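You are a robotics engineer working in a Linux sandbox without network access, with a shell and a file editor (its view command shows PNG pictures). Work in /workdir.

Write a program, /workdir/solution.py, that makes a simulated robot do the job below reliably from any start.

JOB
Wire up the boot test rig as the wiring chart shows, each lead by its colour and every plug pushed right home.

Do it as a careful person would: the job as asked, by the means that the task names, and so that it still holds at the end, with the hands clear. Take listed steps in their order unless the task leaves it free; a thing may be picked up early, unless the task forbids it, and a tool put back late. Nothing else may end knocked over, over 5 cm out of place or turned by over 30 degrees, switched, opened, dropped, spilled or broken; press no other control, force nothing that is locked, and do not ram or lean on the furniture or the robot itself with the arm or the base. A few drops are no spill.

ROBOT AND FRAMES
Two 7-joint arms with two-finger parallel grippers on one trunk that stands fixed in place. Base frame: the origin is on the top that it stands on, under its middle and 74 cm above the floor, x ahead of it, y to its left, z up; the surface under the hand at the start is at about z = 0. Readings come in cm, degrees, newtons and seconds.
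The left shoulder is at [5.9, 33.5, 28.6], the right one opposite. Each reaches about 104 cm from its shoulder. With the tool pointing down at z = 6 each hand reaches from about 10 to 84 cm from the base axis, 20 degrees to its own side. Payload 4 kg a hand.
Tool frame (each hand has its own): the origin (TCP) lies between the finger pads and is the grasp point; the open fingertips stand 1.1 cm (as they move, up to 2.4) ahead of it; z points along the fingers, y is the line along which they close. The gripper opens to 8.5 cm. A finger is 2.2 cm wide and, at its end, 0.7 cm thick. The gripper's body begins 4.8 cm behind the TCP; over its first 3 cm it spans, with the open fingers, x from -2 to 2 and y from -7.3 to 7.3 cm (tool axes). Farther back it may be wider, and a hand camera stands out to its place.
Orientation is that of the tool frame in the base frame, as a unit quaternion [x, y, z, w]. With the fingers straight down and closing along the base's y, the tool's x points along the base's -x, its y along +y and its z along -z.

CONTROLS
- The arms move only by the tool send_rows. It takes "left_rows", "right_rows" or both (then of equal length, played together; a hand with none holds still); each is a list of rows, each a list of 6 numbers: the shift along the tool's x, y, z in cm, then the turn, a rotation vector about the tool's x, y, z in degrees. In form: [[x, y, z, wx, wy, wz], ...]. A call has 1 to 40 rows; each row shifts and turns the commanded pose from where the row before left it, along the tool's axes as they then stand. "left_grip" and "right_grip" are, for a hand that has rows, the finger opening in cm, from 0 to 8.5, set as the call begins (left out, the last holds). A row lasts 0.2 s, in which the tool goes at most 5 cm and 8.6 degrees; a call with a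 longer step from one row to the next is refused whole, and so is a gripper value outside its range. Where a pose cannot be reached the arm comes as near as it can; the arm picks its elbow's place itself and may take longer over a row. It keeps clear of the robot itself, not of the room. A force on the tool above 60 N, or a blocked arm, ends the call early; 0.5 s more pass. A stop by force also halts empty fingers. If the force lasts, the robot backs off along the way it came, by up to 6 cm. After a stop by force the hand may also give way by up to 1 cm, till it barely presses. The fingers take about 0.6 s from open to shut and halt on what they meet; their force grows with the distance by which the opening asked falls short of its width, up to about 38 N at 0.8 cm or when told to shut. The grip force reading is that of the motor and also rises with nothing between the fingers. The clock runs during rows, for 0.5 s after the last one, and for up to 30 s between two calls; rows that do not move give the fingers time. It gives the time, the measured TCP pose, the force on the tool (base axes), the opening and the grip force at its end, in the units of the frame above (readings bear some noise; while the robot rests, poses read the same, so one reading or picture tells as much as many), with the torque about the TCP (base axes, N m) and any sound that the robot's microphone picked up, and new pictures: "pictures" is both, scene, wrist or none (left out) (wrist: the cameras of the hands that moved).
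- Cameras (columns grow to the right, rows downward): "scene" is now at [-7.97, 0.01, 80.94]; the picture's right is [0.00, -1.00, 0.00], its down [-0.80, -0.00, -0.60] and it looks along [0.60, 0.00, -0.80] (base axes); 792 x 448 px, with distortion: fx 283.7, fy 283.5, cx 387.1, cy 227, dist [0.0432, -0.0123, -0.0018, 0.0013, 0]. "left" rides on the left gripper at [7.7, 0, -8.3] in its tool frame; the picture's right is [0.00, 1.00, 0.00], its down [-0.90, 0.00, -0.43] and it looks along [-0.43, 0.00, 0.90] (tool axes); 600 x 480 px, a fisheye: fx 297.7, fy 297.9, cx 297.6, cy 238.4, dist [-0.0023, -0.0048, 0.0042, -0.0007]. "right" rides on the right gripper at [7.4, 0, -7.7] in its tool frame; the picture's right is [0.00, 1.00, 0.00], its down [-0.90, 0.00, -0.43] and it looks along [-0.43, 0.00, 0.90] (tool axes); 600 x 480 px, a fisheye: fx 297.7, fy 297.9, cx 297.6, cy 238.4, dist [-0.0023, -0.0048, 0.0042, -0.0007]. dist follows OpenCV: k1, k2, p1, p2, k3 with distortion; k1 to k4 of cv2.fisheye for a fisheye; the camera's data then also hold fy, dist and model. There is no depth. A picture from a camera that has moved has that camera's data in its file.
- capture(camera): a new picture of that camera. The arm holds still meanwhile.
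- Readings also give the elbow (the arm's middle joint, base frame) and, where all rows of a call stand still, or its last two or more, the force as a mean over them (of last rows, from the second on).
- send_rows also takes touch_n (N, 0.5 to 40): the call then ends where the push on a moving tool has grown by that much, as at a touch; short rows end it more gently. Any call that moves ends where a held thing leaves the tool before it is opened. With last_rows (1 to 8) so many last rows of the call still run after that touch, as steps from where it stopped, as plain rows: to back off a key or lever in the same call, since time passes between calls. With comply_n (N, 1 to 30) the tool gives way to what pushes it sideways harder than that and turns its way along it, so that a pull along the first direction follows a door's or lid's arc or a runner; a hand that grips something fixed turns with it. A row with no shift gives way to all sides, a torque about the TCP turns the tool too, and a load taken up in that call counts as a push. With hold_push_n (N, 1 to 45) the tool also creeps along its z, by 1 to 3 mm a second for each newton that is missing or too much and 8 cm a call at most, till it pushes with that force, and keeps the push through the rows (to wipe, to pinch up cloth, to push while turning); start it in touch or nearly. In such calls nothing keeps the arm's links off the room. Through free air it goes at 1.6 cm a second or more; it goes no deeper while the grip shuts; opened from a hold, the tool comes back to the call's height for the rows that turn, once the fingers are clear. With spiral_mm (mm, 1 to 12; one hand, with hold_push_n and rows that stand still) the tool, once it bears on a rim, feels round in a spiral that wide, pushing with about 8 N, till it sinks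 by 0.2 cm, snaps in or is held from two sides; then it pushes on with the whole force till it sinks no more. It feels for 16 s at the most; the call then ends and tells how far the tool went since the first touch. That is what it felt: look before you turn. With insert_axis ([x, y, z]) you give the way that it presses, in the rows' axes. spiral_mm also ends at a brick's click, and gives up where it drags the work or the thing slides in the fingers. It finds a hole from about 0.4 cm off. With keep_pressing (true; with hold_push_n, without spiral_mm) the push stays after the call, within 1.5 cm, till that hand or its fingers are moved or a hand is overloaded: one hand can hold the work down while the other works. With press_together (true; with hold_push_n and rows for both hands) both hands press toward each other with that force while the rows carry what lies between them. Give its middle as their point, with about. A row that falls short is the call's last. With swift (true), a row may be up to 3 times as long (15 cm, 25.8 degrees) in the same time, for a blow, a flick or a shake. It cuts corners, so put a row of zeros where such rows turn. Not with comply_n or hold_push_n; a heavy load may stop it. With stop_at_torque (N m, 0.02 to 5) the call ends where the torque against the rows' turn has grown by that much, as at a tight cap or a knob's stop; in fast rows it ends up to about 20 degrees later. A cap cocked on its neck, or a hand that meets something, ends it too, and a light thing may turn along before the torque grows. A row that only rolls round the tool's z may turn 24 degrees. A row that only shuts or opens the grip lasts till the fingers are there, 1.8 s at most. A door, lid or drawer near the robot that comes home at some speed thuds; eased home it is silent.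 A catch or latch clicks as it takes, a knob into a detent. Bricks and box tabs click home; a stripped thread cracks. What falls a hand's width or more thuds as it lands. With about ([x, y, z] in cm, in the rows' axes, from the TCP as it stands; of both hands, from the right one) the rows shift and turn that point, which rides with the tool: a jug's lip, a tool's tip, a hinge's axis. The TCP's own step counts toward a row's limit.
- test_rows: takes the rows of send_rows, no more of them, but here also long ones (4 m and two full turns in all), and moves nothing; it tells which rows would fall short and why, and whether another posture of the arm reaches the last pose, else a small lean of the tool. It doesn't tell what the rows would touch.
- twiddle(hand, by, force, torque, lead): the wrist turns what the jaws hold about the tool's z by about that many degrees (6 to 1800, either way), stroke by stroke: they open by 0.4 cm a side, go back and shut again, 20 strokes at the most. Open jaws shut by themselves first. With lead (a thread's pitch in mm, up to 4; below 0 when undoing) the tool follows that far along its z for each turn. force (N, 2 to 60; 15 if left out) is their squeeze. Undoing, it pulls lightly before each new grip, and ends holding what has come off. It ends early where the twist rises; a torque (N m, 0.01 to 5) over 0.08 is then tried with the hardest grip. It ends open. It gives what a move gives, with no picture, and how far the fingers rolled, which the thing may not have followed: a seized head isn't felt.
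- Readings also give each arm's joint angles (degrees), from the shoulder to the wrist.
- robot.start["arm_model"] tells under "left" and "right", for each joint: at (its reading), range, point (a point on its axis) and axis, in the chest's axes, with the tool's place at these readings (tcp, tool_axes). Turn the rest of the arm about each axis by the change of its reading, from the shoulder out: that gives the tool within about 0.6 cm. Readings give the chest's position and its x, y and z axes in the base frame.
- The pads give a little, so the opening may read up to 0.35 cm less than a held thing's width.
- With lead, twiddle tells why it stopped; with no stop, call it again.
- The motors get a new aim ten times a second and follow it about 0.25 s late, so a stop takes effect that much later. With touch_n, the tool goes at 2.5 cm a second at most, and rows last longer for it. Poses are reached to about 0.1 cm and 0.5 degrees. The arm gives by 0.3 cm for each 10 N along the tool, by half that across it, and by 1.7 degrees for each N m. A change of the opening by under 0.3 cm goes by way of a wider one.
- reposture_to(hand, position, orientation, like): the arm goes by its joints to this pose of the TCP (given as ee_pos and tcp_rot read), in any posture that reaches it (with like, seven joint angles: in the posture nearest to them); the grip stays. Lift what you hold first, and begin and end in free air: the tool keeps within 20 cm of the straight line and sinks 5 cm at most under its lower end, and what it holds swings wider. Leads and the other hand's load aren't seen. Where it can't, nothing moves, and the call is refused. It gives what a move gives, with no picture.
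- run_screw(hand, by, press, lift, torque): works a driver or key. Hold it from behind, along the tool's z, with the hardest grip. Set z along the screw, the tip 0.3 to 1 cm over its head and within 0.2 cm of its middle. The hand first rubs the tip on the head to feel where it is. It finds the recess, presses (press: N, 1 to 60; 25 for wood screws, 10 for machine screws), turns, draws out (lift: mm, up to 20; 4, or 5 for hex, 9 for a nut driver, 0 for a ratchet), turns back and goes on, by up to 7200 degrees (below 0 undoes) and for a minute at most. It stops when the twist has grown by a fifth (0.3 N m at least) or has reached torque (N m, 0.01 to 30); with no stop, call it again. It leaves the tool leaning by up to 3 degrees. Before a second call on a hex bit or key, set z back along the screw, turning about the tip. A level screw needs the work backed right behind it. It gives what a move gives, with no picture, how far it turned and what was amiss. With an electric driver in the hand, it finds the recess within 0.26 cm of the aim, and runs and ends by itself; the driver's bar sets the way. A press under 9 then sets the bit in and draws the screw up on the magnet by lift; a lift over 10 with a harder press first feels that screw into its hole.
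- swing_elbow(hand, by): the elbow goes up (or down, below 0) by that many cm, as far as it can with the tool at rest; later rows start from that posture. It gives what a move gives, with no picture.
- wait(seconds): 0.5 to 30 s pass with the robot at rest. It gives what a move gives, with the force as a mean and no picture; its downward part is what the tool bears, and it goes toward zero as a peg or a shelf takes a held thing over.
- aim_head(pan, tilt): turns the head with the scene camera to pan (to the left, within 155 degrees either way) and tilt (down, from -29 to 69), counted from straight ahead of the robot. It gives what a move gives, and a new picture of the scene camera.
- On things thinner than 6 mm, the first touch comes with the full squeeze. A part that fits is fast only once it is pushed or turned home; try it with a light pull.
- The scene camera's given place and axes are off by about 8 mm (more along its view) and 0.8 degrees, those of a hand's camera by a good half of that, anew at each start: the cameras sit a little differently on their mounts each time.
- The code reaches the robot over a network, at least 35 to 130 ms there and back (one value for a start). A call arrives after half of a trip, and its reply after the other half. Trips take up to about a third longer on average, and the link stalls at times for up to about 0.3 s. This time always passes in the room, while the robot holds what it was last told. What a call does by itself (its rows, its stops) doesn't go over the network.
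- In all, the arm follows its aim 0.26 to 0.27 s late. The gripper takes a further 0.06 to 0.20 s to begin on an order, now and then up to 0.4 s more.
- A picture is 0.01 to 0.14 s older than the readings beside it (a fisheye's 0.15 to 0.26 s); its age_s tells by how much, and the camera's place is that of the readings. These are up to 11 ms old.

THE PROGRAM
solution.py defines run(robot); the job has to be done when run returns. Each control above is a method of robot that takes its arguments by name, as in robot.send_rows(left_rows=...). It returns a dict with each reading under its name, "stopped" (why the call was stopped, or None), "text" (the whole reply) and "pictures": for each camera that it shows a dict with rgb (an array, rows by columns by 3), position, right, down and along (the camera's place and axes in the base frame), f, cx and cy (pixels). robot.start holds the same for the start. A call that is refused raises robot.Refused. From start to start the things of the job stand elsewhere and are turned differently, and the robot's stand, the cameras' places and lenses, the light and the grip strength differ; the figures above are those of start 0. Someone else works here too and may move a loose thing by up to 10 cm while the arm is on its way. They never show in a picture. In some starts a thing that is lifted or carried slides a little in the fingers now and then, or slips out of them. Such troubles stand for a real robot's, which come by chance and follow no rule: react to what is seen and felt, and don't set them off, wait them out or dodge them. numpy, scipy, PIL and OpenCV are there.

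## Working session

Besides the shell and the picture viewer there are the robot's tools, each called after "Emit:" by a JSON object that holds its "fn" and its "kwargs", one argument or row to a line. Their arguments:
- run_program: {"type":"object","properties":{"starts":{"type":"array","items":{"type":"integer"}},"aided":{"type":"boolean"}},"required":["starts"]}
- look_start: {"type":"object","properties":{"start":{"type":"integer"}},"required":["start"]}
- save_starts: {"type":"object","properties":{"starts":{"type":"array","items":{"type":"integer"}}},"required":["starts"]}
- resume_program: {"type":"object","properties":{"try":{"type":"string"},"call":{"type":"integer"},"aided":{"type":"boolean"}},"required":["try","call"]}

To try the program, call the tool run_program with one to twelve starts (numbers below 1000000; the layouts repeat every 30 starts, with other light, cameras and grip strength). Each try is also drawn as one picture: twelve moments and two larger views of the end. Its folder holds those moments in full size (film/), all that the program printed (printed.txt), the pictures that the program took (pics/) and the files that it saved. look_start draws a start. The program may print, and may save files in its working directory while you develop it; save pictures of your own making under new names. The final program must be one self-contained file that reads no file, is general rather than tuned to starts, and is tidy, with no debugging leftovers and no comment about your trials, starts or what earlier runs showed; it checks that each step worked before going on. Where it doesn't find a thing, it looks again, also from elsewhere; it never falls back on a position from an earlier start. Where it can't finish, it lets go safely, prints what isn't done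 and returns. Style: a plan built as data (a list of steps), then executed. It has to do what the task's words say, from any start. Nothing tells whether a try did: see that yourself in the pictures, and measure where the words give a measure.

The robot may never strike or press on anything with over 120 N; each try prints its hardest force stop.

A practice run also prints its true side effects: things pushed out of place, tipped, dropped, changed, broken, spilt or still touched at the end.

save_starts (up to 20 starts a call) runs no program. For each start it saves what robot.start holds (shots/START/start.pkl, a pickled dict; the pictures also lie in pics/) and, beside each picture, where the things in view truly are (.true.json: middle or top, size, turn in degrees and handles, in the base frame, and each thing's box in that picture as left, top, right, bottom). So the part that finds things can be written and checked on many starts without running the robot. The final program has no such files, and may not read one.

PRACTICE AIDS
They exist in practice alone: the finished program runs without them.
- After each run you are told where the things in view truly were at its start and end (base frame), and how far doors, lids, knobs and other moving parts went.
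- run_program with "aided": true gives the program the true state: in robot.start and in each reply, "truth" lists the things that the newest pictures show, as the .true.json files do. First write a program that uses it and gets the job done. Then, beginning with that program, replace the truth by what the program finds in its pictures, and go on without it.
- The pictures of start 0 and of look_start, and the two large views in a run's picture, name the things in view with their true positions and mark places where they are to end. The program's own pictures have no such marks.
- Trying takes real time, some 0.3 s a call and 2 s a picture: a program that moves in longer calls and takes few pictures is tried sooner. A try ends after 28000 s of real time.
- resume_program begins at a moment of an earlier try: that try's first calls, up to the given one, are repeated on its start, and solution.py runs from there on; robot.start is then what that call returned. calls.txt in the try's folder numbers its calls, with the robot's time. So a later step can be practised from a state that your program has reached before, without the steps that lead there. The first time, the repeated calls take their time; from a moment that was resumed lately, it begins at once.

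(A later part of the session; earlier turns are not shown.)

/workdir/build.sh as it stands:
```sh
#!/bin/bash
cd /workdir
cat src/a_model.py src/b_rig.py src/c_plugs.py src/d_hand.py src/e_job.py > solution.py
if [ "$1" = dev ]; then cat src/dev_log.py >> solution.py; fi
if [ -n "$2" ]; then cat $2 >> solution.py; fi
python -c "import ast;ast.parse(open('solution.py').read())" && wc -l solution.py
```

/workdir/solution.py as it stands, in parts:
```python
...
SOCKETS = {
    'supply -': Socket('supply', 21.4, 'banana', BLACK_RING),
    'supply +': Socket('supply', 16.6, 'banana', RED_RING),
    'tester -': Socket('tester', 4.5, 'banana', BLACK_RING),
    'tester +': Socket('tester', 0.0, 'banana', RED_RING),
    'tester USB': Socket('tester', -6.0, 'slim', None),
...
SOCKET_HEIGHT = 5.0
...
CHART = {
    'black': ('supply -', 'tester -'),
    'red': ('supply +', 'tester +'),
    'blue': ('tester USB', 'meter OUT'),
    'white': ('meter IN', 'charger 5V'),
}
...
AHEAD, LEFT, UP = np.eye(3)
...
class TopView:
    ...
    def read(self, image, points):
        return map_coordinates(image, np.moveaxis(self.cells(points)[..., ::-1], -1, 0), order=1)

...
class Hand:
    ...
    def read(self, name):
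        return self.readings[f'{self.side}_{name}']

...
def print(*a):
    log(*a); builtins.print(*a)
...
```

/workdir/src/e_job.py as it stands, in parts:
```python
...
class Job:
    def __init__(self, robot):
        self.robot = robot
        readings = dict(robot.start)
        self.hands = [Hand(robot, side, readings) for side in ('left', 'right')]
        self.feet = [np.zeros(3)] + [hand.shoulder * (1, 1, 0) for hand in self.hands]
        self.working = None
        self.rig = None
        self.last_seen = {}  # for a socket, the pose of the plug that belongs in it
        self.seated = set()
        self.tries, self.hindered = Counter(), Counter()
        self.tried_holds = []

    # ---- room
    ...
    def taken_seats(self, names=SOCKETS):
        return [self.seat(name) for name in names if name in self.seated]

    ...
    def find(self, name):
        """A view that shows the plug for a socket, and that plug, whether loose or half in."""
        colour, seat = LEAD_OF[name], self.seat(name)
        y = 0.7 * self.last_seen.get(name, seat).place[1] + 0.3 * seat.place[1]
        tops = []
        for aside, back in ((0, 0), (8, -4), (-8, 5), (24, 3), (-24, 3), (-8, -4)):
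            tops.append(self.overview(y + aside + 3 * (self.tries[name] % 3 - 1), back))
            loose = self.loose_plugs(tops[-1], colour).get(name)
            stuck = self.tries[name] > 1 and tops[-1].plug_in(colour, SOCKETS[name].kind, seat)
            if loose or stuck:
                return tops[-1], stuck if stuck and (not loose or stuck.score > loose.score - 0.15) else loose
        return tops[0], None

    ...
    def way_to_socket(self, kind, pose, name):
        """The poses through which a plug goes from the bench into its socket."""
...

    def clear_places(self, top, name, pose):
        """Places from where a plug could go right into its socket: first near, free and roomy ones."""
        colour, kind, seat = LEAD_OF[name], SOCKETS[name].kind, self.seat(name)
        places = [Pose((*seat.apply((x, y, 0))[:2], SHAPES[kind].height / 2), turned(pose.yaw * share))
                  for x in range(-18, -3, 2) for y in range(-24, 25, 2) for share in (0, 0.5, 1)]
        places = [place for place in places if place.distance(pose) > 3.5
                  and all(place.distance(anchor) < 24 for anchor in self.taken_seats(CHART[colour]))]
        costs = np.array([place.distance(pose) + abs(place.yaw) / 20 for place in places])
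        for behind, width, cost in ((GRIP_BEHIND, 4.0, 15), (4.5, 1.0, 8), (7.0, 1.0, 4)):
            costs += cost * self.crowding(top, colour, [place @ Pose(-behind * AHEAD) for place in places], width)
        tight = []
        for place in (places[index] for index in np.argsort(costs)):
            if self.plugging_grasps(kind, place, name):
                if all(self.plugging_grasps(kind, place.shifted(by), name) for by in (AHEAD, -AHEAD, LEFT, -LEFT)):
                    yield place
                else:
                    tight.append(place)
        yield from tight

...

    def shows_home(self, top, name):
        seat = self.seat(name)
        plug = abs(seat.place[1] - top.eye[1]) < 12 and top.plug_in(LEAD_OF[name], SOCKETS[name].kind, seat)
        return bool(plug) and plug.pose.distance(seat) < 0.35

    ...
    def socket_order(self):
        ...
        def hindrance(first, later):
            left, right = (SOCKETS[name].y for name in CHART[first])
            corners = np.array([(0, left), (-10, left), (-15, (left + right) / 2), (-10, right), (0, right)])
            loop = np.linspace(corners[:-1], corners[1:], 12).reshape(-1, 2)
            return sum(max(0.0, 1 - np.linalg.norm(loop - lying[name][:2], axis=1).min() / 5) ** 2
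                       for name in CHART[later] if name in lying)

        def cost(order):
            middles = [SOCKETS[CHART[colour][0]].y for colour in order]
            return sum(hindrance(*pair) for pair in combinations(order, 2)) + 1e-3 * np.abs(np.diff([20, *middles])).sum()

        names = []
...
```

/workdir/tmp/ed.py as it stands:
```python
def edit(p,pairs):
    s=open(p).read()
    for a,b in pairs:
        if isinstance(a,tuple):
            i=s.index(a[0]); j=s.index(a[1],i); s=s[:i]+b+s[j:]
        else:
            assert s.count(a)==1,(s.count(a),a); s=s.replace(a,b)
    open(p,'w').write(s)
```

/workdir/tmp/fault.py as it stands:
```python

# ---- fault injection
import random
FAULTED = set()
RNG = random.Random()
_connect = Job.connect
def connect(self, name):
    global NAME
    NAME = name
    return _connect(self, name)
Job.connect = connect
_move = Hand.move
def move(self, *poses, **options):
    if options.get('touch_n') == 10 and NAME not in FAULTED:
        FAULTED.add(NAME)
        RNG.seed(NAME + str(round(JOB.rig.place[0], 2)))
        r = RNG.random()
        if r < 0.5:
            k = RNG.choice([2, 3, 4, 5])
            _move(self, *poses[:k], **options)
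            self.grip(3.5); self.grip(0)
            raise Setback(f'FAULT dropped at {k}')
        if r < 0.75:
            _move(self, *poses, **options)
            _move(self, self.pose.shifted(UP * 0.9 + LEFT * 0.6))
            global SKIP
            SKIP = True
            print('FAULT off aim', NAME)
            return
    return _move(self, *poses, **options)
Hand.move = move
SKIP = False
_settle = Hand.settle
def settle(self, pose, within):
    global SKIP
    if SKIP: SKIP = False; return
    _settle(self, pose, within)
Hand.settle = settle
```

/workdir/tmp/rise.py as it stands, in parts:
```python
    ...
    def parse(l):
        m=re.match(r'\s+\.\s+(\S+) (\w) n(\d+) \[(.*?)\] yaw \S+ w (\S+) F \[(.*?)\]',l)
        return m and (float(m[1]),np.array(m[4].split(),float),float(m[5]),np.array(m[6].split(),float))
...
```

```bash
cd /workdir && awk '/connect tester USB/{f=1} /connect meter IN|connect charger/{if(f&&n++>0)exit} f' runs/025_start100/log.txt | grep -v loose_plugs | sed -E 's/q \[[^]]*\]//' | cut -c1-230 | tail -95; ls runs/025_start100 runs/025_start100/film
```

```text
   > connect tester USB 
   > overview 7.748401787000116 
      .  545.0 r n7 [34.12  7.91 16.9 ] yaw -0 w 2.65 F [0.3 0.2 0.8] 
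      .  545.8 r n1 [34.08  7.92 16.9 ] yaw -0 w 2.65 F [-0.6  0.3  0.1]  SNAP 32
     plug tester USB slim [14.74 12.52  0.4 ] 56 score 0.99 
   > plug_in blue slim 
     in socket blue None
      .  549.0 r n11 [13.29 10.4  11.4 ] yaw 56 w 2.32 F [-0.4  0.4  1. ] 
      .  549.8 r n1 [13.3  10.41 11.49] yaw 56 w 2.32 F [ 0.5 -0.6 -0.2]  SNAP 33
   > take 1.3 
      .  551.5 r n5 [13.71 10.93  3.92] yaw 56 w 2.32 F [ 0.2 -0.3 -0.5] 
      .  553.1 r n5 [13.67 10.97  2.95] yaw 56 w 2.32 F [0.6 0.8 0.1] 
      .  554.1 r n1 [13.67 10.95  2.95] yaw 56 w 1.65 F [ 0.6 -0.7 -0.3] 
      .  555.6 r n6 [13.64 10.95  2.56] yaw 55 w 1.65 F [-0.4 -0.6  0.8]  STOP stopped in row 5 (right hand): the force on the tool changed by as muc
      .  556.5 r n1 [13.59 11.02  2.86] yaw 55 w 1.25 F [-0.3  1.2  6.9] 
      .  558.0 r n1 [13.57 11.02  2.89] yaw 55 w 2.28 F [ 0.5  0.5 -0.2] 
      .  559.5 r n5 [13.04 10.86 10.6 ] yaw 55 w 2.28 F [-0.1 -0.5  0.8] 
Grip the plug for tester USB: the fingers didn't get a square hold (they closed to 1.25 cm)
      .  560.9 r n4 [13.63 10.75 11.35] yaw 55 w 2.28 F [ 0.2 -0.2 -0.7] 
      .  561.7 r n1 [13.6  10.75 11.37] yaw 55 w 2.28 F [-0.6  0.3  0.4]  SNAP 34
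   > take 1.3 
      .  563.4 r n5 [13.82 10.83  4.11] yaw 56 w 2.28 F [ 1.1  1.  -0.9] 
      .  564.8 r n4 [14.03 10.61  3.18] yaw 56 w 2.28 F [ 0.2  0.5 -0.7] 
      .  565.8 r n1 [14.01 10.59  3.18] yaw 56 w 1.59 F [0.2 0.7 0.2] 
      .  567.4 r n6 [13.95 10.76  2.76] yaw 56 w 1.59 F [ 0.  -1.2  0.3]  STOP stopped in row 5 (right hand): the force on the tool changed by as muc
      .  569.7 r n1 [13.94 10.75  2.86] yaw 56 w 1.19 F [ 1.  -0.7  2.1]  STOP stopped in row 1 (right hand): the held thing left the tool; the comma
      .  570.4 r n6 [13.9  10.76  2.9 ] yaw 56 w 1.17 F [-0.4 -1.7  1.2]  STOP stopped in row 1 (right hand): the held thing left the tool; the comma
      .  571.4 r n1 [14.11 10.71  3.17] yaw 56 w 0.01 F [ 3.  -3.3  7.9] 
      .  572.8 r n1 [14.1  10.69  3.18] yaw 56 w 2.26 F [-0.2 -0.4  0.2] 
      .  574.4 r n5 [13.24 10.79 10.98] yaw 56 w 2.26 F [ 0.5 -0.7  0.1] 
Grip the plug for tester USB: the fingers didn't get a square hold (they closed to 0.01 cm)
      .  575.8 r n4 [13.55 10.78 11.48] yaw 56 w 2.26 F [-0.9 -0.4  0.5] 
      .  576.6 r n1 [13.54 10.76 11.52] yaw 56 w 2.26 F [ 0.5  0.4 -0.1]  SNAP 35
   > take 1.3 
      .  578.3 r n5 [13.07 11.43  4.09] yaw 60 w 2.26 F [-0.6  0.7  1.5] 
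      .  579.7 r n4 [12.87 11.22  3.06] yaw 60 w 2.26 F [ 0.4 -0.7 -0.3] 
      .  580.7 r n1 [12.77 11.24  3.1 ] yaw 60 w 1.62 F [0.4 0.6 0.5] 
      .  582.3 r n6 [12.87 11.35  2.77] yaw 60 w 1.62 F [-0.3  0.1  1.1]  STOP stopped in row 5 (right hand): the force on the tool changed by as muc
      .  584.0 r n1 [12.87 11.35  2.78] yaw 60 w 1.34 F [-0.3 -0.4  0.3] 
      .  585.8 r n6 [13.28 11.25  2.57] yaw 59 w 1.27 F [ 1.2 -1.7  6.9] 
      .  586.8 r n1 [13.29 11.25  2.57] yaw 59 w 1.27 F [ 0.3 -1.7  6.4] 
     took True aim [13.25 11.19  2.49]
      .  599.0 r n16 [31.77  4.51  6.71] yaw 0 w 1.31 F [ 0.7 -0.1  0.4] 
      .  599.8 r n1 [31.9   4.66  7.13] yaw -0 w 1.31 F [-0.1  1.1  0.1] 
      .  600.5 r n1 [31.84  4.58  7.17] yaw -0 w 1.31 F [-0.1 -0.6  0.3] 
   > push_home tester USB was_in=False 
      .  604.8 r n2 [33.16  4.39  7.48] yaw -0 w 0.06 F [-0.2  0.5  1. ]  STOP stopped in row 2 (right hand): the held thing left the tool; the comma TEXT time: 604.8 | left_ee_pos: [50.04, 34.96, 53.01] | left_tcp_rot: [-0.257, 0
   > lay_aside tester USB 
Plug blue into tester USB: its plug slipped out of the fingers
   > steady 
      .  605.8 r n1 [33.15  4.39  7.47] yaw -0 w 2.56 F [ 0.2  0.1 -1.2] 
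      .  607.0 r n3 [33.2   4.34 11.57] yaw -0 w 2.56 F [ 0.6 -0.9 -0.6] 
   > connect tester USB 
   > overview 4.417153409720788 
      .  609.2 r n7 [34.01  4.48 17.16] yaw -0 w 2.56 F [-0.2  0.4  0.4] 
      .  610.0 r n1 [34.    4.47 17.13] yaw -0 w 2.56 F [ 0.5 -0.4 -1.1]  SNAP 36
   > plug_in blue slim 
     in socket blue (np.float32(0.78), 0.3, '')
   > push_again tester USB 
   > park right
      .  612.8 r n7 [41.61  0.31 39.15] yaw -0 w 2.93 F [ 0.2 -0.4  0. ] 
      .  621.8 l n30 [32.44  4.47  8.85] yaw 0 w 2.32 F [ 0.1 -0.4  0.1] 
      .  623.5 l n6 [32.41  4.57  6.63] yaw -0 w 2.32 F [-0.5 -0.6 -1.1] 
      .  624.5 l n1 [32.41  4.56  6.62] yaw -0 w 1.32 F [-0.7 -0.8 -0.2] 
   > push_home tester USB was_in=True 
      .  634.4 l n2 [33.45  4.42  6.85] yaw 1 w 1.32 F [ 0.  -0.6  0.8]  STOP stopped in row 2 (left hand): it sank and bears again, or is held from HEARD snap TEXT time: 634.4 | left_ee_pos: [33.45, 4.42, 6.85] | left_tcp_rot: [-
      .  636.1 l n12 [33.44  4.42  6.85] yaw 1 w 1.32 F [ 1.2 -0.6  0.2]  STOP stopped in row 6 (left hand): the force on the tool changed by as much
      .  637.1 l n1 [33.43  4.42  6.84] yaw 1 w 2.31 F [ 0.4 -0.8 -0.3] 
      .  638.7 l n5 [32.68  4.47 14.92] yaw 1 w 2.31 F [ 0.  -0.1 -0.4] 
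   > connect meter IN 
   > overview -16.787141938240655 
   > park left
      .  640.7 l n7 [42.13  4.32 39.89] yaw 1 w 2.99 F [-0.3  0.4 -0.1] 
      .  645.7 r n11 [ 33.95 -16.82  16.87] yaw -0 w 2.57 F [ 0.1 -0.6  0.5] 
      .  646.5 r n1 [ 33.94 -16.83  16.86] yaw -0 w 2.57 F [ 0.2 -0.4 -0.6]  SNAP 37
     plug charger 5V wide [ 22.62 -26.54   0.45] -35 score 0.98 
     plug meter IN slim [ 27.82 -19.14   0.4 ] -34 score 0.97 
   > park right
      .  648.9 r n7 [ 42.   -16.94  40.24] yaw -0 w 2.97 F [0.1 0.5 0.3] 
      .  655.1 l n20 [ 26.18 -17.94  11.55] yaw -34 w 2.32 F [-0.6  0.1  0.6] 
      .  655.9 l n1 [ 26.21 -17.94  11.58] yaw -34 w 2.32 F [-1.2 -0.1  0.6]  SNAP 38
   > take 1.3 
      .  657.7 l n5 [ 25.96 -17.81   3.87] yaw -35 w 2.32 F [-0.2  0.4  0.5] 
      .  659.0 l n4 [ 26.01 -18.     2.8 ] yaw -35 w 2.32 F [ 1.  -0.4  0.2] 
      .  660.2 l n1 [ 26.01 -18.     2.79] yaw -35 w 1.58 F [0.1 0.2 0.4] 
      .  661.5 l n5 [ 26.01 -17.88   2.55] yaw -35 w 1.58 F [ 0.2 -0.3  0.2]  STOP stopped in row 4 (left hand): the force on the tool changed by as much
      .  662.5 l n1 [ 26.02 -17.88   2.56] yaw -35 w 1.3 F [-1.1  0.   1. ] 
     took True aim [ 26.01 -17.87   2.49]
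      .  670.3 l n12 [ 31.72 -11.5    7.29] yaw -0 w 1.3 F [ 0.1 -0.2 -0.1] 
      .  671.1 l n1 [ 31.8  -11.38   7.16] yaw 0 w 1.3 F [-0.1 -0.3  0.3] 
   > push_home meter IN was_in=False 
      .  676.2 l n2 [ 33.56 -11.51   7.26] yaw -0 w 1.3 F [-0.8  0.3  0.9]  STOP stopped in row 2 (left hand): it sank and bears again, or is held from HEARD snap TEXT time: 676.2 | left_ee_pos: [33.56, -11.51, 7.26] | left_tcp_ro
      .  677.7 l n12 [ 33.55 -11.51   7.26] yaw -0 w 1.3 F [ 0.4 -0.7  0.6]  STOP stopped in row 5 (left hand): the force on the tool changed by as much
      .  678.7 l n1 [ 33.55 -11.51   7.25] yaw -0 w 2.33 F [-0.6  0.   0.1] 
      .  680.3 l n5 [ 32.95 -11.43  15.36] yaw -0 w 2.33 F [0.4 0.  0.1] 
runs/025_start100:
calls.txt
film
film.png
log.txt
pics
printed.txt
snap_001.pkl
snap_002.pkl
snap_003.pkl
snap_004.pkl
snap_005.pkl
snap_006.pkl
snap_007.pkl
snap_008.pkl
snap_009.pkl
snap_010.pkl
snap_011.pkl
snap_012.pkl
snap_013.pkl
snap_014.pkl
snap_015.pkl
snap_016.pkl
snap_017.pkl
snap_018.pkl
snap_019.pkl
snap_020.pkl
snap_021.pkl
snap_022.pkl
snap_023.pkl
snap_024.pkl
snap_025.pkl
snap_026.pkl
snap_027.pkl
snap_028.pkl
snap_029.pkl
snap_030.pkl
snap_031.pkl
snap_032.pkl
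snap_033.pkl
snap_034.pkl
snap_035.pkl
snap_036.pkl
snap_037.pkl
snap_038.pkl
snap_039.pkl
snap_040.pkl
snap_041.pkl
snap_042.pkl
snap_043.pkl
snap_044.pkl
solution.py

runs/025_start100/film:
00_0s.png
01_37s.png
02_77s.png
03_104s.png
04_130s.png
05_191s.png
06_244s.png
07_341s.png
08_423s.png
09_526s.png
10_721s.png
11_784s.png
```

View /workdir/runs/025_start100/film.png

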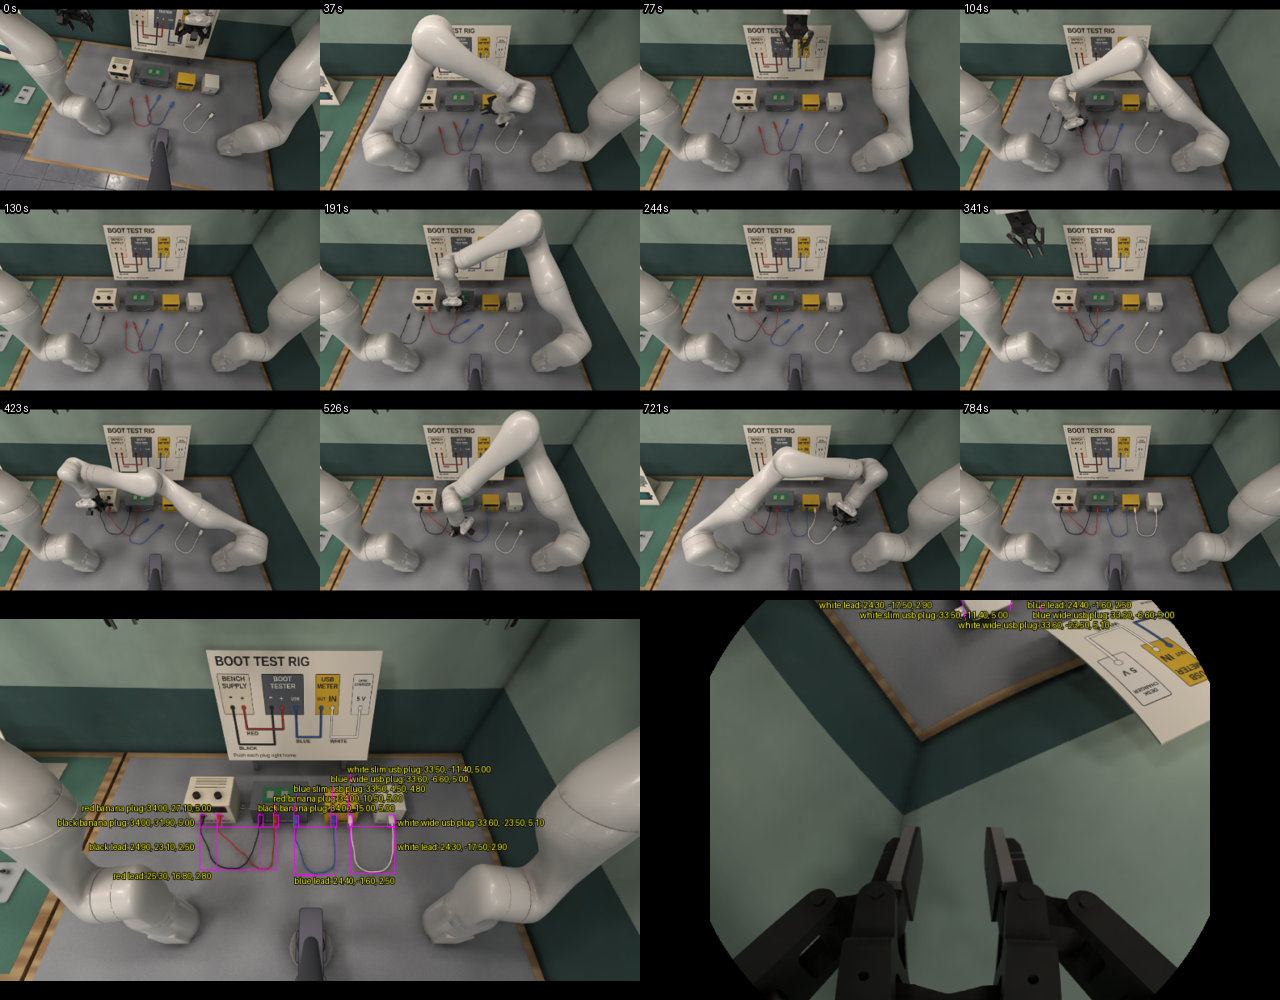

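```bash
cd /workdir && for d in runs/025_*; do echo $d elbow $(grep -c ELBOW $d/log.txt) snaps $(grep -c "HEARD snap" $d/log.txt) other: $(grep -o "HEARD [a-z, ]*" $d/log.txt | grep -v "HEARD snap $" | sort | uniq -c) blocked $(grep -c blocked $d/log.txt) cpu $(grep -o "cpu [0-9.]*" $d/log.txt | sort -k2 -n | tail -1); done; ./build.sh; awk 'length>120{print FILENAME": "FNR": "length}' src/[a-e]_*.py; python -m pyflakes solution.py; sed -n '/^class Job/,$p' src/e_job.py | sed -n '140,330p'
```

```text
runs/025_start100 elbow 0 snaps 8 other: blocked 0 cpu cpu 7.5
runs/025_start101 elbow 0 snaps 8 other: blocked 0 cpu cpu 9.7
runs/025_start102 elbow 0 snaps 8 other: blocked 0 cpu
runs/025_start103 elbow 0 snaps 8 other: blocked 0 cpu
runs/025_start104 elbow 0 snaps 8 other: blocked 0 cpu cpu 9.6
runs/025_start105 elbow 0 snaps 8 other: blocked 0 cpu cpu 9.7
runs/025_start106 elbow 0 snaps 8 other: blocked 0 cpu
runs/025_start107 elbow 0 snaps 8 other: blocked 0 cpu
runs/025_start108 elbow 0 snaps 8 other: blocked 0 cpu cpu 9.7
runs/025_start109 elbow 0 snaps 8 other: blocked 0 cpu cpu 9.9
runs/025_start110 elbow 0 snaps 8 other: blocked 0 cpu
runs/025_start111 elbow 0 snaps 8 other: blocked 0 cpu
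1169 solution.py
src/e_job.py: 453: 122
                return tops[-1], stuck if stuck and (not loose or stuck.score > loose.score - 0.15) else loose
        return tops[0], None

    def crowding(self, top, colour, places, width):
        """For each of these grip places on a lead, whether a lead or the unseen is in the fingers' way."""
        reach = width / 2 + 0.3 + FINGER_THICKNESS
        flat = patch((-1.3, 1.3), (-reach, reach))
        points = np.array([place.apply(flat) for place in places])
        crowded = top.read(top.visible, points).mean(-1) < 0.7
        for other, names in CHART.items():
            hanging = np.interp(self.rig.place[0] - points[..., :1], (4, 15), (SOCKET_HEIGHT - 0.5, 0)) * UP
            solid = top.solid(other).astype(np.float32)
            counted = abs(flat[:, 1]) > width / 2 + 0.6 if other == colour else np.ones(len(flat))
            for level in (points, points + hanging)[:1 + (other != colour and not self.seated.isdisjoint(names))]:
                crowded |= top.read(solid, level) @ counted > 3
        return crowded

    # ---- handling

    def take(self, hand, pose, width, roll=0):
        """Closes on a thing with the fingertips on the bench; False if they can't get down there.

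        The fingers narrow just above the bench, so that they come down inside any cable nearby.
        Where they catch on the thing's own edge, a nudge from both sides centres it. A tipped plug
        is met with the hand rolled alike, held lightly and set flat before it is squeezed.
        """
        entry = rolled(pose, width, roll)
        above = entry.shifted(UP * 1.4)
        hand.move(pose.shifted(UP * 6), above, pace=2.0, grip=width + SPARE_OPENING)
        hand.settle(above, 0.2)
        hand.feel(entry.shifted(UP * 0.4), 3, 0.25)
        for openings in ([width + 0.3], [width, width + 0.35]):
            for opening in openings:
                hand.grip(opening)
            hand.feel(entry.shifted(-UP * 0.4), 4, 0.15)
            if hand.pose.place[2] - entry.place[2] < 0.14:
                if roll:
                    hand.grip(width - 0.15)
                    hand.go([entry.toward(pose, 0.5), pose, pose.shifted(-UP * 0.3)], 0.15, touch_n=20)
                self.squeeze(hand, width)
                return True
        self.let_go(hand, width)
        return False

    def squeeze(self, hand, width):
        """Shuts the fingers; a plug that rolls on edge between them reads narrow and lifts the hand."""
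        height = hand.pose.place[2]
        felt = hand.grip(0)
        least, most = (width - 0.105, width + 0.14) if width > CABLE_WIDTH else (0.05, width + 0.35)
        if not least < felt < most or hand.pose.place[2] - height > 0.13:
            self.let_go(hand, max(felt, width))
            raise PoorHold(f"the fingers didn't get a square hold (they closed to {felt} cm)")

    def let_go(self, hand, width):
        hand.grip(width + SPARE_OPENING)
        hand.go([hand.pose.shifted(UP * 8 - AHEAD * 0.6)], 2.0)

    def put_down(self, hand, width):
        if not hand.feel(hand.pose.shifted(UP * (TIP + 0.9 - hand.pose.place[2])), 8, 1.0):
            hand.feel(hand.pose.shifted(-UP * 1.0), 3, 0.2)
        self.let_go(hand, width)

    def way_to_socket(self, kind, pose, name):
        """The poses through which a plug goes from the bench into its socket."""
        seat, pin = self.seat(name), SHAPES[kind].pin
        from_face = -self.rig.inverse().apply(pose.apply(AHEAD * pin))[0]
        lifted = pose.shifted(UP * (CARRY_HEIGHT - pose.place[2]) - AHEAD * max(0.0, 4 - from_face))
        ready = seat @ Pose(-AHEAD * (pin + 0.4))
        above = ready.shifted(UP * (CARRY_HEIGHT - SOCKET_HEIGHT) - AHEAD * 0.4)
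        return [pose, pose.toward(lifted, 0.5), lifted, lifted.toward(above, 0.5), above, ready, seat]

    def plugging_grasps(self, kind, pose, name):
        """The grasps that take a plug from this pose right into its socket, best first."""
        shape, way = SHAPES[kind], self.way_to_socket(kind, pose, name)
        if min(self.clearance(step.apply(rod(shape.pin, 0, 1, 1, 0.2))) for step in way[1:3]) < 0.2:
            return []
        rated = [(rank / 3 + max(0, 3 - slack) + (grasp.hand is not self.working), grasp)
                 for rank, lean in enumerate(LEANS)
                 for slack, grasp in self.grasps(tool_on(shape.height, GRIP_BEHIND, lean), way, shape.width)]
        return [grasp for _, grasp in sorted(rated, key=lambda entry: entry[0])]

    def connect(self, name):
        """Takes the plug for a socket there, or first to a place from where that can be done."""
        self.tries[name] += 1
        top, plug = self.find(name)
        if plug is None:
            self.shift(top, name, self.last_seen.get(name, self.seat(name)), by_cable=True)
            raise Setback('its plug is nowhere to be seen')
        if plug.pose.place[2] > SOCKET_HEIGHT / 2:
            return self.push_again(top, plug, name)
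        grasp = self.choose(self.plugging_grasps(plug.kind, plug.pose, name))
        if grasp is None:
            self.shift(top, name, plug.pose, by_cable=False)
            raise Setback('its plug lay out of reach')
        picked = self.pick_up(grasp, plug, name)
        if picked is None:
            self.hindered[name] += 1
            self.shift(top, name, plug.pose, by_cable=True)
            raise Setback("the fingers couldn't get at its plug")
        self.plug_up(grasp.hand, name, top, *picked)

    def pick_up(self, grasp, plug, name):
        """Grips a plug; returns a close view from before and the plug's pose in the tool frame, or None."""
        hand, colour, width = grasp.hand, LEAD_OF[name], grasp.width
        for roll in (0, 0) if plug.kind == 'banana' else ROLLS:
            if roll and not self.manages(hand, Pose(), [rolled(grasp.way[0], width, roll)], width):
                continue
            close, pose = self.look_closely(grasp, colour, plug)
            if self.hindered[name] < 2 and self.crowding(close, colour, [pose @ Pose(-GRIP_BEHIND * AHEAD)], width)[0]:
                return None
            try:
                if not self.take(hand, pose @ grasp.tool, width, roll):
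                    return None
                return close, Pose((hand.pose.inverse() @ pose).place * (1, 0, 1), grasp.tool.turn.T)
            except PoorHold as setback:
                print(f'Grip the plug for {name}: {setback}')
        return None

    def look_closely(self, grasp, colour, plug):
        """A view from right over a plug, and the plug's pose in it."""
        hand = grasp.hand
        hand.move(*(hand.lifted(grasp.way[0], height) for height in (TRAVEL_HEIGHT, CLOSE_LOOK_HEIGHT)),
                  grip=grasp.width + SPARE_OPENING)
        close = self.look(hand)
        for fits in close.loose_plugs(colour, [plug.kind], self.taken_seats()):
            pose = fits[plug.kind].pose
            if pose.distance(plug.pose) < 1.2 and pose.angle(plug.pose) < 12:
                return close, pose
        raise Setback("its plug wasn't where it had been seen")

    def plug_up(self, hand, name, top, close, held):
        """Carries the held plug to its socket, first drawing it back if a lead lies across its pin."""
        kind, pose = SOCKETS[name].kind, hand.pose @ held
        shape, way = SHAPES[kind], self.way_to_socket(kind, pose, name)
        if self.crowding(close, LEAD_OF[name], [pose @ Pose(0.8 * AHEAD)], shape.width)[0]:
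            detour = [pose] + self.way_to_socket(kind, pose @ Pose((-shape.pin - 0.8, 0, 0.3)), name)
            way = detour if self.manages(hand, held.inverse(), detour, shape.width) else way
        try:
            hand.move(*(step @ held.inverse() for step in way[1:-1]), pace=2.0, touch_n=10)
            hand.settle(way[-2] @ held.inverse(), 0.1)
            self.push_home(hand, held, name, was_in=False)
        except Setback:
            self.lay_aside(top, hand, held, name)
            raise

    def push_home(self, hand, held, name, was_in):
        """Pushes the held plug in until it snaps, tries it with a light pull and lets go."""
        seat, width = self.seat(name), SHAPES[SOCKETS[name].kind].width
        inward = seat.turn[:, 0]
        reply = hand.send([STILL] * 2, hold_push_n=25, spiral_mm=5, insert_axis=(inward @ hand.pose.turn).tolist())
        gap = -(seat.inverse() @ hand.pose @ held).place[0]
        if hand.read('grip_width') < width - 0.3:
            raise Setback('its plug slipped out of the fingers')
        if 'snap' not in str(reply.get('heard')) and not (was_in and gap < 0.2):
            raise Setback("its plug didn't snap in")
        if not hand.feel(hand.pose.shifted(-inward * 0.6), 3, 0.05):
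            raise Setback("its plug didn't hold against a light pull")
        self.seated.add(name)
        self.let_go(hand, width)

    def lay_aside(self, top, hand, held, name):
        """After a mishap, lays the plug down where it can lie flat, if the fingers still hold it."""
        kind, seat, width = SOCKETS[name].kind, self.seat(name), hand.read('grip_width')
        if width > 0.5:
            if seat.distance(hand.pose @ held) < 4:
                hand.feel(hand.pose.shifted(-AHEAD * 2.5), 30, 0.5)
            for place in islice(self.clear_places(top, name, seat.shifted(-AHEAD * 8)), 30):
                way = self.way_to_socket(kind, place, name)[4::-1]
                if self.manages(hand, held.inverse(), way, width):
                    hand.go([step @ held.inverse() for step in way[:-1]], 2.0, touch_n=10)
                    break
            self.put_down(hand, width)
        self.last_seen[name] = hand.pose @ held

    def push_again(self, top, plug, name):
        """Grips a plug that sticks in its socket and pushes it home."""
        shape = SHAPES[plug.kind]
        way = [plug.pose, self.seat(name)]
        grasp = self.choose(grasp for lean in LEANS
                            for _, grasp in self.grasps(tool_on(1.4, GRIP_BEHIND + 0.2, lean), way, shape.width))
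        if grasp is None:
            raise Setback("its plug can't be reached in the socket")
        hand, pose = grasp.hand, grasp.way[0]
        hand.move(hand.lifted(pose, TRAVEL_HEIGHT), pose.shifted(UP * 2), pace=2.0, grip=shape.width + SPARE_OPENING)
        hand.move(pose, pace=0.4, touch_n=3)
        self.squeeze(hand, shape.width)
        held = hand.pose.inverse() @ plug.pose
        try:
            self.push_home(hand, held, name, was_in=True)
        except Setback:
            self.lay_aside(top, hand, held, name)
python3.13: No module named pyflakes
```

```bash
cd /workdir && cat > tmp/e7.py <<'EOF'
import sys; sys.path.insert(0,'tmp')
from ed import edit
edit('src/e_job.py',[
("""            if loose or stuck:
                return tops[-1], stuck if stuck and (not loose or stuck.score > loose.score - 0.15) else loose
""","""            if stuck and not (loose and loose.score > stuck.score + 0.15):
                return tops[-1], stuck
            if loose:
                return tops[-1], loose
"""),
(("        for other, names in CHART.items():\n            hanging","        return crowded"),
"""        hanging = points + np.interp(self.rig.place[0] - points[..., :1], (4, 15), (SOCKET_HEIGHT - 0.5, 0)) * UP
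        for other, names in CHART.items():
            solid = top.solid(other).astype(np.float32)
            if other == colour:
                crowded |= top.read(solid, points) @ (abs(flat[:, 1]) > width / 2 + 0.6) > 3
            else:
                for level in [points, hanging] if self.taken_seats(names) else [points]:
                    crowded |= top.read(solid, level).sum(-1) > 3
"""),
("""            middles = [SOCKETS[CHART[colour][0]].y for colour in order]
            return sum(hindrance(*pair) for pair in combinations(order, 2)) + 1e-3 * np.abs(np.diff([20, *middles])).sum()
""","""            travel = np.abs(np.diff([20] + [SOCKETS[CHART[colour][0]].y for colour in order])).sum()
            return sum(hindrance(*pair) for pair in combinations(order, 2)) + 1e-3 * travel
"""),
("    # ---- handling\n","    # ---- taking hold and letting go\n"),
("    def way_to_socket(self","    # ---- plugging in\n\n    def way_to_socket(self"),
("    def clear_places(self","    # ---- moving a lead to where it can be worked on\n\n    def clear_places(self"),
("    def shows_home(self","    # ---- checking and ordering\n\n    def shows_home(self"),
("        self.tries, self.hindered = Counter(), Counter()\n        self.tried_holds = []\n",
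 "        self.tries, self.hindered = Counter(), Counter()  # per socket\n        self.tried_holds = []  # where leads have been taken to shift them\n"),
])
EOF
python tmp/e7.py && ./build.sh && awk 'length>120{print FILENAME": "FNR": "length}' solution.py; python - <<'EOF'
import ast,re
src=open('/workdir/solution.py').read()
t=ast.parse(src)
names=[n.name for n in ast.walk(t) if isinstance(n,(ast.FunctionDef,ast.ClassDef))]
names+=[x.id for n in t.body if isinstance(n,ast.Assign) for x in ast.walk(n.targets[0]) if isinstance(x,ast.Name)]
names+=[a.asname or a.name for n in t.body if isinstance(n,(ast.Import,ast.ImportFrom)) for a in n.names]
names+=set(re.findall(r'self\.(\w+)',src))
print([n for n in set(names) if len(re.findall(r'\b'+n+r'\b',src))<2])
EOF
./build.sh dev tmp/fault.py
```

```text
1179 solution.py
['__matmul__', 'run']
1291 solution.py
```

Emit:
{"fn": "run_program", "kwargs": {
  "starts": [86,67,70,81,72,92],
  "aided": true
}}

```text
start 86: the program ran to its end; ended at 1064 s after 575 calls; force stops 0; side effects: none; picture: runs/026_start86/film.png
truly, at the start (base frame, cm): black lead middle [16.5, 24.1, 0.2]; black banana plug middle [27.6, 23.2, 0.6], turned -118.0 degrees; black banana plug middle [23.3, 15.3, 0.6], turned -118.0 degrees; red lead middle [17.2, 4.8, 0.2]; red banana plug middle [28.0, 7.8, 0.6], turned -98.0 degrees; red banana plug middle [26.7, -1.1, 0.6], turned -98.0 degrees; blue lead middle [19.2, -12.2, 0.2]; blue slim usb plug middle [29.9, -13.1, 0.4], turned -120.0 degrees; blue wide usb plug middle [25.5, -20.9, 0.5], turned -120.0 degrees; white lead middle [18.9, -34.7, 0.2]; white slim usb plug middle [25.7, -26.5, 0.4], turned -65.0 degrees; white wide usb plug middle [29.7, -34.6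, 0.5], turned -65.0 degrees
truly, at the end (base frame, cm): black lead middle [24.8, 8.2, 2.7]; black banana plug middle [34.0, 16.9, 5.0], turned -90.0 degrees; black banana plug middle [34.0, 0.0, 5.0], turned -90.0 degrees; red lead middle [24.8, 3.9, 2.5]; red banana plug middle [34.0, 12.1, 5.0], turned -90.0 degrees; red banana plug middle [34.0, -4.5, 5.0], turned -90.0 degrees; blue lead middle [24.8, -14.0, 2.7]; blue slim usb plug middle [33.5, -10.5, 5.0], turned -91.0 degrees; blue wide usb plug middle [33.6, -21.5, 5.1], turned -93.0 degrees; white lead middle [24.3, -32.6, 2.9]; white slim usb plug middle [33.5, -26.4, 5.1], turned -90.0 degrees; white wide usb plug middle [33.6, -38.4, 5.0], turned -92.0 degrees
FAULT off aim supply +
Plug red into supply +: its plug didn't snap in
FAULT off aim supply -
Plug black into supply -: its plug didn't snap in
Plug blue into tester USB: FAULT dropped at 4
Plug blue into tester USB: its plug lay out of reach
Plug blue into meter OUT: FAULT dropped at 3
Plug white into charger 5V: its plug lay out of reach
Plug white into charger 5V: FAULT dropped at 5
Plug white into charger 5V: its plug lay out of reach
Plug white into charger 5V: its plug lay out of reach
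Plug white into meter IN: its plug lay out of reach
Plug white into meter IN: its plug lay out of reach
Plug white into meter IN: FAULT dropped at 3
Plug white into meter IN: its plug lay out of reach
Plug white into meter IN: its plug lay out of reach
Plug white into meter IN: its plug lay out of reach
Plug white into meter IN: the fingers couldn't get at its plug
Plug white into meter IN: its plug lay out of reach
All eight plugs are home.

start 67: the program ran to its end; ended at 790 s after 432 calls; force stops 0; side effects: none; picture: runs/026_start67/film.png
truly, at the start (base frame, cm): black lead middle [23.4, 20.9, 0.2]; black banana plug middle [34.3, 23.0, 0.6], turned -103.0 degrees; black banana plug middle [32.2, 14.2, 0.6], turned -103.0 degrees; red lead middle [23.4, -7.2, 0.2]; red banana plug middle [32.1, -0.4, 0.6], turned -76.0 degrees; red banana plug middle [34.4, -9.1, 0.6], turned -76.0 degrees; blue lead middle [14.1, -8.3, 0.3]; blue slim usb plug middle [24.1, -4.4, 0.5], turned -92.0 degrees; blue wide usb plug middle [23.6, -13.4, 0.5], turned -94.0 degrees; white lead middle [21.7, -36.2, 0.2]; white slim usb plug middle [27.5, -27.2, 0.4], turned -57.0 degrees; white wide usb plug middle [32.4, -34.7, 0.5], turned -57.0 degrees
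truly, at the end (base frame, cm): black lead middle [29.7, 8.3, 2.8]; black banana plug middle [39.0, 16.9, 5.0], turned -90.0 degrees; black banana plug middle [39.0, 0.0, 5.0], turned -90.0 degrees; red lead middle [29.9, 4.2, 2.6]; red banana plug middle [39.0, 12.1, 5.0], turned -90.0 degrees; red banana plug middle [39.0, -4.5, 5.0], turned -90.0 degrees; blue lead middle [29.2, -16.1, 2.9]; blue slim usb plug middle [38.5, -10.5, 5.1], turned -90.0 degrees; blue wide usb plug middle [38.6, -21.6, 5.0], turned -91.0 degrees; white lead middle [29.3, -32.6, 2.8]; white slim usb plug middle [38.5, -26.4, 5.1], turned -91.0 degrees; white wide usb plug middle [38.6, -38.5, 5.0], turned -91.0 degrees
Plug red into supply +: FAULT dropped at 4
FAULT off aim tester +
Plug red into tester +: its plug didn't snap in
Plug black into tester -: FAULT dropped at 5
Plug black into tester -: its plug lay out of reach
Plug black into supply -: FAULT dropped at 2
Plug black into supply -: its plug lay out of reach
Plug blue into tester USB: the fingers couldn't get at its plug
Plug blue into tester USB: FAULT dropped at 5
Plug blue into tester USB: its plug lay out of reach
Plug white into charger 5V: FAULT dropped at 2
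Plug white into meter IN: its plug lay out of reach
FAULT off aim meter IN
Plug white into meter IN: its plug didn't snap in
All eight plugs are home.

start 70: the program ran to its end; ended at 812 s after 425 calls; force stops 0; side effects: none; picture: runs/026_start70/film.png
truly, at the start (base frame, cm): black lead middle [21.0, 36.8, 0.2]; black banana plug middle [31.7, 40.2, 0.6], turned -96.0 degrees; black banana plug middle [30.7, 31.3, 0.6], turned -96.0 degrees; red lead middle [15.0, 12.6, 0.3]; red banana plug middle [23.1, 20.6, 0.6], turned -69.0 degrees; red banana plug middle [26.0, 12.2, 0.6], turned -68.0 degrees; blue lead middle [17.0, 4.4, 0.3]; blue slim usb plug middle [27.8, 5.2, 0.4], turned -108.0 degrees; blue wide usb plug middle [24.6, -3.2, 0.5], turned -112.0 degrees; white lead middle [16.0, -16.5, 0.2]; white slim usb plug middle [26.6, -18.3, 0.4], turned -125.0 degrees; white wide usb plug middle [21.5, -25.8, 0.5], turned -125.0 degrees
truly, at the end (base frame, cm): black lead middle [24.9, 22.9, 2.4]; black banana plug middle [34.0, 31.9, 5.0], turned -90.0 degrees; black banana plug middle [34.0, 15.0, 5.0], turned -90.0 degrees; red lead middle [25.5, 16.4, 2.9]; red banana plug middle [33.9, 27.1, 5.0], turned -90.0 degrees; red banana plug middle [33.9, 10.5, 5.0], turned -90.0 degrees; blue lead middle [24.4, -0.7, 2.8]; blue slim usb plug middle [33.5, 4.5, 5.1], turned -90.0 degrees; blue wide usb plug middle [33.6, -6.6, 5.0], turned -91.0 degrees; white lead middle [24.3, -17.5, 3.0]; white slim usb plug middle [33.5, -11.4, 5.0], turned -90.0 degrees; white wide usb plug middle [33.6, -23.5, 5.1], turned -90.0 degrees
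Plug red into supply +: its plug lay out of reach
Plug red into tester +: FAULT dropped at 2
Plug black into tester -: its plug lay out of reach
Plug black into tester -: FAULT dropped at 3
Plug black into supply -: its plug lay out of reach
Plug black into supply -: its plug lay out of reach
Plug blue into meter OUT: FAULT dropped at 2
Plug blue into tester USB: its plug lay out of reach
Plug blue into tester USB: the fingers couldn't get at its plug
Plug white into charger 5V: its plug lay out of reach
Plug white into charger 5V: FAULT dropped at 5
All eight plugs are home.

start 81: the program ran to its end; ended at 679 s after 365 calls; force stops 0; side effects: none; picture: runs/026_start81/film.png
truly, at the start (base frame, cm): black lead middle [17.7, 20.8, 0.2]; black banana plug middle [27.6, 25.8, 0.6], turned -87.0 degrees; black banana plug middle [28.1, 17.6, 0.6], turned -83.0 degrees; red lead middle [26.8, 11.7, 0.2]; red banana plug middle [36.8, 16.6, 0.6], turned -87.0 degrees; red banana plug middle [37.2, 7.6, 0.6], turned -87.0 degrees; blue lead middle [25.1, -14.0, 0.2]; blue slim usb plug middle [32.3, -6.9, 0.4], turned -64.0 degrees; blue wide usb plug middle [36.3, -14.9, 0.5], turned -64.0 degrees; white lead middle [18.1, -22.7, 0.2]; white slim usb plug middle [28.2, -19.3, 0.4], turned -96.0 degrees; white wide usb plug middle [27.4, -28.3, 0.5], turned -96.0 degrees
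truly, at the end (base frame, cm): black lead middle [34.7, 13.4, 2.8]; black banana plug middle [44.0, 21.9, 5.0], turned -90.0 degrees; black banana plug middle [44.0, 5.0, 5.0], turned -90.0 degrees; red lead middle [34.7, 8.7, 2.7]; red banana plug middle [44.0, 17.1, 5.0], turned -90.0 degrees; red banana plug middle [44.0, 0.5, 5.0], turned -90.0 degrees; blue lead middle [34.3, -10.0, 3.1]; blue slim usb plug middle [43.5, -5.5, 5.0], turned -90.0 degrees; blue wide usb plug middle [43.6, -16.6, 5.1], turned -91.0 degrees; white lead middle [34.3, -27.5, 3.1]; white slim usb plug middle [43.5, -21.4, 5.1], turned -90.0 degrees; white wide usb plug middle [43.6, -33.5, 5.1], turned -90.0 degrees
Plug red into tester +: FAULT dropped at 5
Plug red into supply +: FAULT dropped at 5
Plug black into supply -: FAULT dropped at 2
FAULT off aim tester USB
Plug blue into tester USB: its plug didn't snap in
FAULT off aim meter OUT
Plug white into charger 5V: its plug lay out of reach
Plug white into charger 5V: FAULT dropped at 4
Plug white into meter IN: FAULT dropped at 5
Plug white into meter IN: its plug lay out of reach
All eight plugs are home.

start 72: the program ran to its end; ended at 636 s after 344 calls; force stops 0; side effects: none; picture: runs/026_start72/film.png
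truly, at the start (base frame, cm): black lead middle [26.7, 25.5, 0.2]; black banana plug middle [37.0, 29.8, 0.6], turned -91.0 degrees; black banana plug middle [36.8, 20.8, 0.6], turned -91.0 degrees; red lead middle [27.4, 9.0, 0.2]; red banana plug middle [35.7, 16.3, 0.6], turned -72.0 degrees; red banana plug middle [38.5, 7.8, 0.6], turned -72.0 degrees; blue lead middle [29.4, -11.7, 0.2]; blue slim usb plug middle [39.8, -9.4, 0.4], turned -103.0 degrees; blue wide usb plug middle [38.0, -18.2, 0.5], turned -103.0 degrees; white lead middle [21.8, -34.5, 0.2]; white slim usb plug middle [30.4, -28.1, 0.4], turned -78.0 degrees; white wide usb plug middle [32.4, -36.9, 0.5], turned -78.0 degrees
truly, at the end (base frame, cm): black lead middle [34.7, 13.4, 2.7]; black banana plug middle [44.0, 21.9, 5.0], turned -90.0 degrees; black banana plug middle [44.0, 5.0, 5.0], turned -90.0 degrees; red lead middle [34.7, 8.8, 2.6]; red banana plug middle [44.0, 17.1, 5.0], turned -90.0 degrees; red banana plug middle [44.0, 0.5, 5.0], turned -90.0 degrees; blue lead middle [34.2, -11.1, 3.0]; blue slim usb plug middle [43.5, -5.5, 5.0], turned -90.0 degrees; blue wide usb plug middle [43.6, -16.6, 5.1], turned -90.0 degrees; white lead middle [34.3, -27.5, 3.1]; white slim usb plug middle [43.5, -21.4, 5.0], turned -90.0 degrees; white wide usb plug middle [43.6, -33.5, 5.1], turned -90.0 degrees
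Plug red into tester +: FAULT dropped at 5
FAULT off aim supply +
Plug red into supply +: its plug didn't snap in
FAULT off aim tester -
Plug black into tester -: its plug didn't snap in
Plug black into supply -: FAULT dropped at 3
Plug black into supply -: its plug lay out of reach
FAULT off aim tester USB
Plug blue into tester USB: its plug didn't snap in
Plug blue into meter OUT: FAULT dropped at 3
All eight plugs are home.

start 92: the program ran to its end; ended at 918 s after 482 calls; force stops 0; side effects: none; picture: runs/026_start92/film.png
truly, at the start (base frame, cm): black lead middle [19.5, 21.3, 0.2]; black banana plug middle [30.1, 24.9, 0.6], turned -95.0 degrees; black banana plug middle [29.2, 15.9, 0.6], turned -95.0 degrees; red lead middle [14.3, 7.1, 0.2]; red banana plug middle [25.1, 10.0, 0.6], turned -98.0 degrees; red banana plug middle [23.8, 1.1, 0.6], turned -98.0 degrees; blue lead middle [11.7, -11.0, 0.2]; blue slim usb plug middle [21.1, -6.0, 0.4], turned -87.0 degrees; blue wide usb plug middle [21.7, -15.0, 0.5], turned -87.0 degrees; white lead middle [19.0, -32.3, 0.2]; white slim usb plug middle [27.4, -25.6, 0.4], turned -76.0 degrees; white wide usb plug middle [29.6, -34.3, 0.5], turned -76.0 degrees
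truly, at the end (base frame, cm): black lead middle [24.7, 8.3, 2.7]; black banana plug middle [34.0, 16.9, 5.0], turned -90.0 degrees; black banana plug middle [34.0, 0.0, 5.0], turned -90.0 degrees; red lead middle [24.7, 3.7, 2.6]; red banana plug middle [34.0, 12.1, 5.0], turned -90.0 degrees; red banana plug middle [34.0, -4.5, 5.0], turned -90.0 degrees; blue lead middle [24.2, -16.1, 3.0]; blue slim usb plug middle [33.5, -10.5, 5.1], turned -90.0 degrees; blue wide usb plug middle [33.6, -21.6, 5.0], turned -90.0 degrees; white lead middle [24.3, -32.5, 3.1]; white slim usb plug middle [33.5, -26.4, 5.1], turned -90.0 degrees; white wide usb plug middle [33.6, -38.5, 5.1], turned -90.0 degrees
Plug red into tester +: FAULT dropped at 3
FAULT off aim supply +
Plug red into supply +: its plug didn't snap in
Plug black into tester -: FAULT dropped at 5
Plug black into tester -: its plug lay out of reach
Plug black into supply -: its plug lay out of reach
Plug black into supply -: FAULT dropped at 4
Plug black into supply -: its plug lay out of reach
Plug white into charger 5V: its plug lay out of reach
FAULT off aim charger 5V
Plug white into charger 5V: its plug didn't snap in
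Plug white into meter IN: its plug lay out of reach
Plug white into meter IN: FAULT dropped at 2
FAULT off aim meter OUT
Plug blue into meter OUT: its plug didn't snap in
Plug blue into tester USB: FAULT dropped at 5
Plug blue into tester USB: its plug lay out of reach
All eight plugs are home.
```

```bash
cd /workdir && ./build.sh && grep -n -i "truth\|open(\|pickle\|start [0-9]\|trial\|debug\|TODO" solution.py; md5sum solution.py; cp solution.py tmp/final_v1.py
```

```text
1179 solution.py
257:        trial = rig @ Pose(depth * AHEAD)
258:        maps = [socket_scores(view, trial, name, 0.1, 4.0) for name in names]
261:            best, pose = score, trial @ Pose(shift)
c7356e1502f988e129a3accecf31d5f5  solution.py
```

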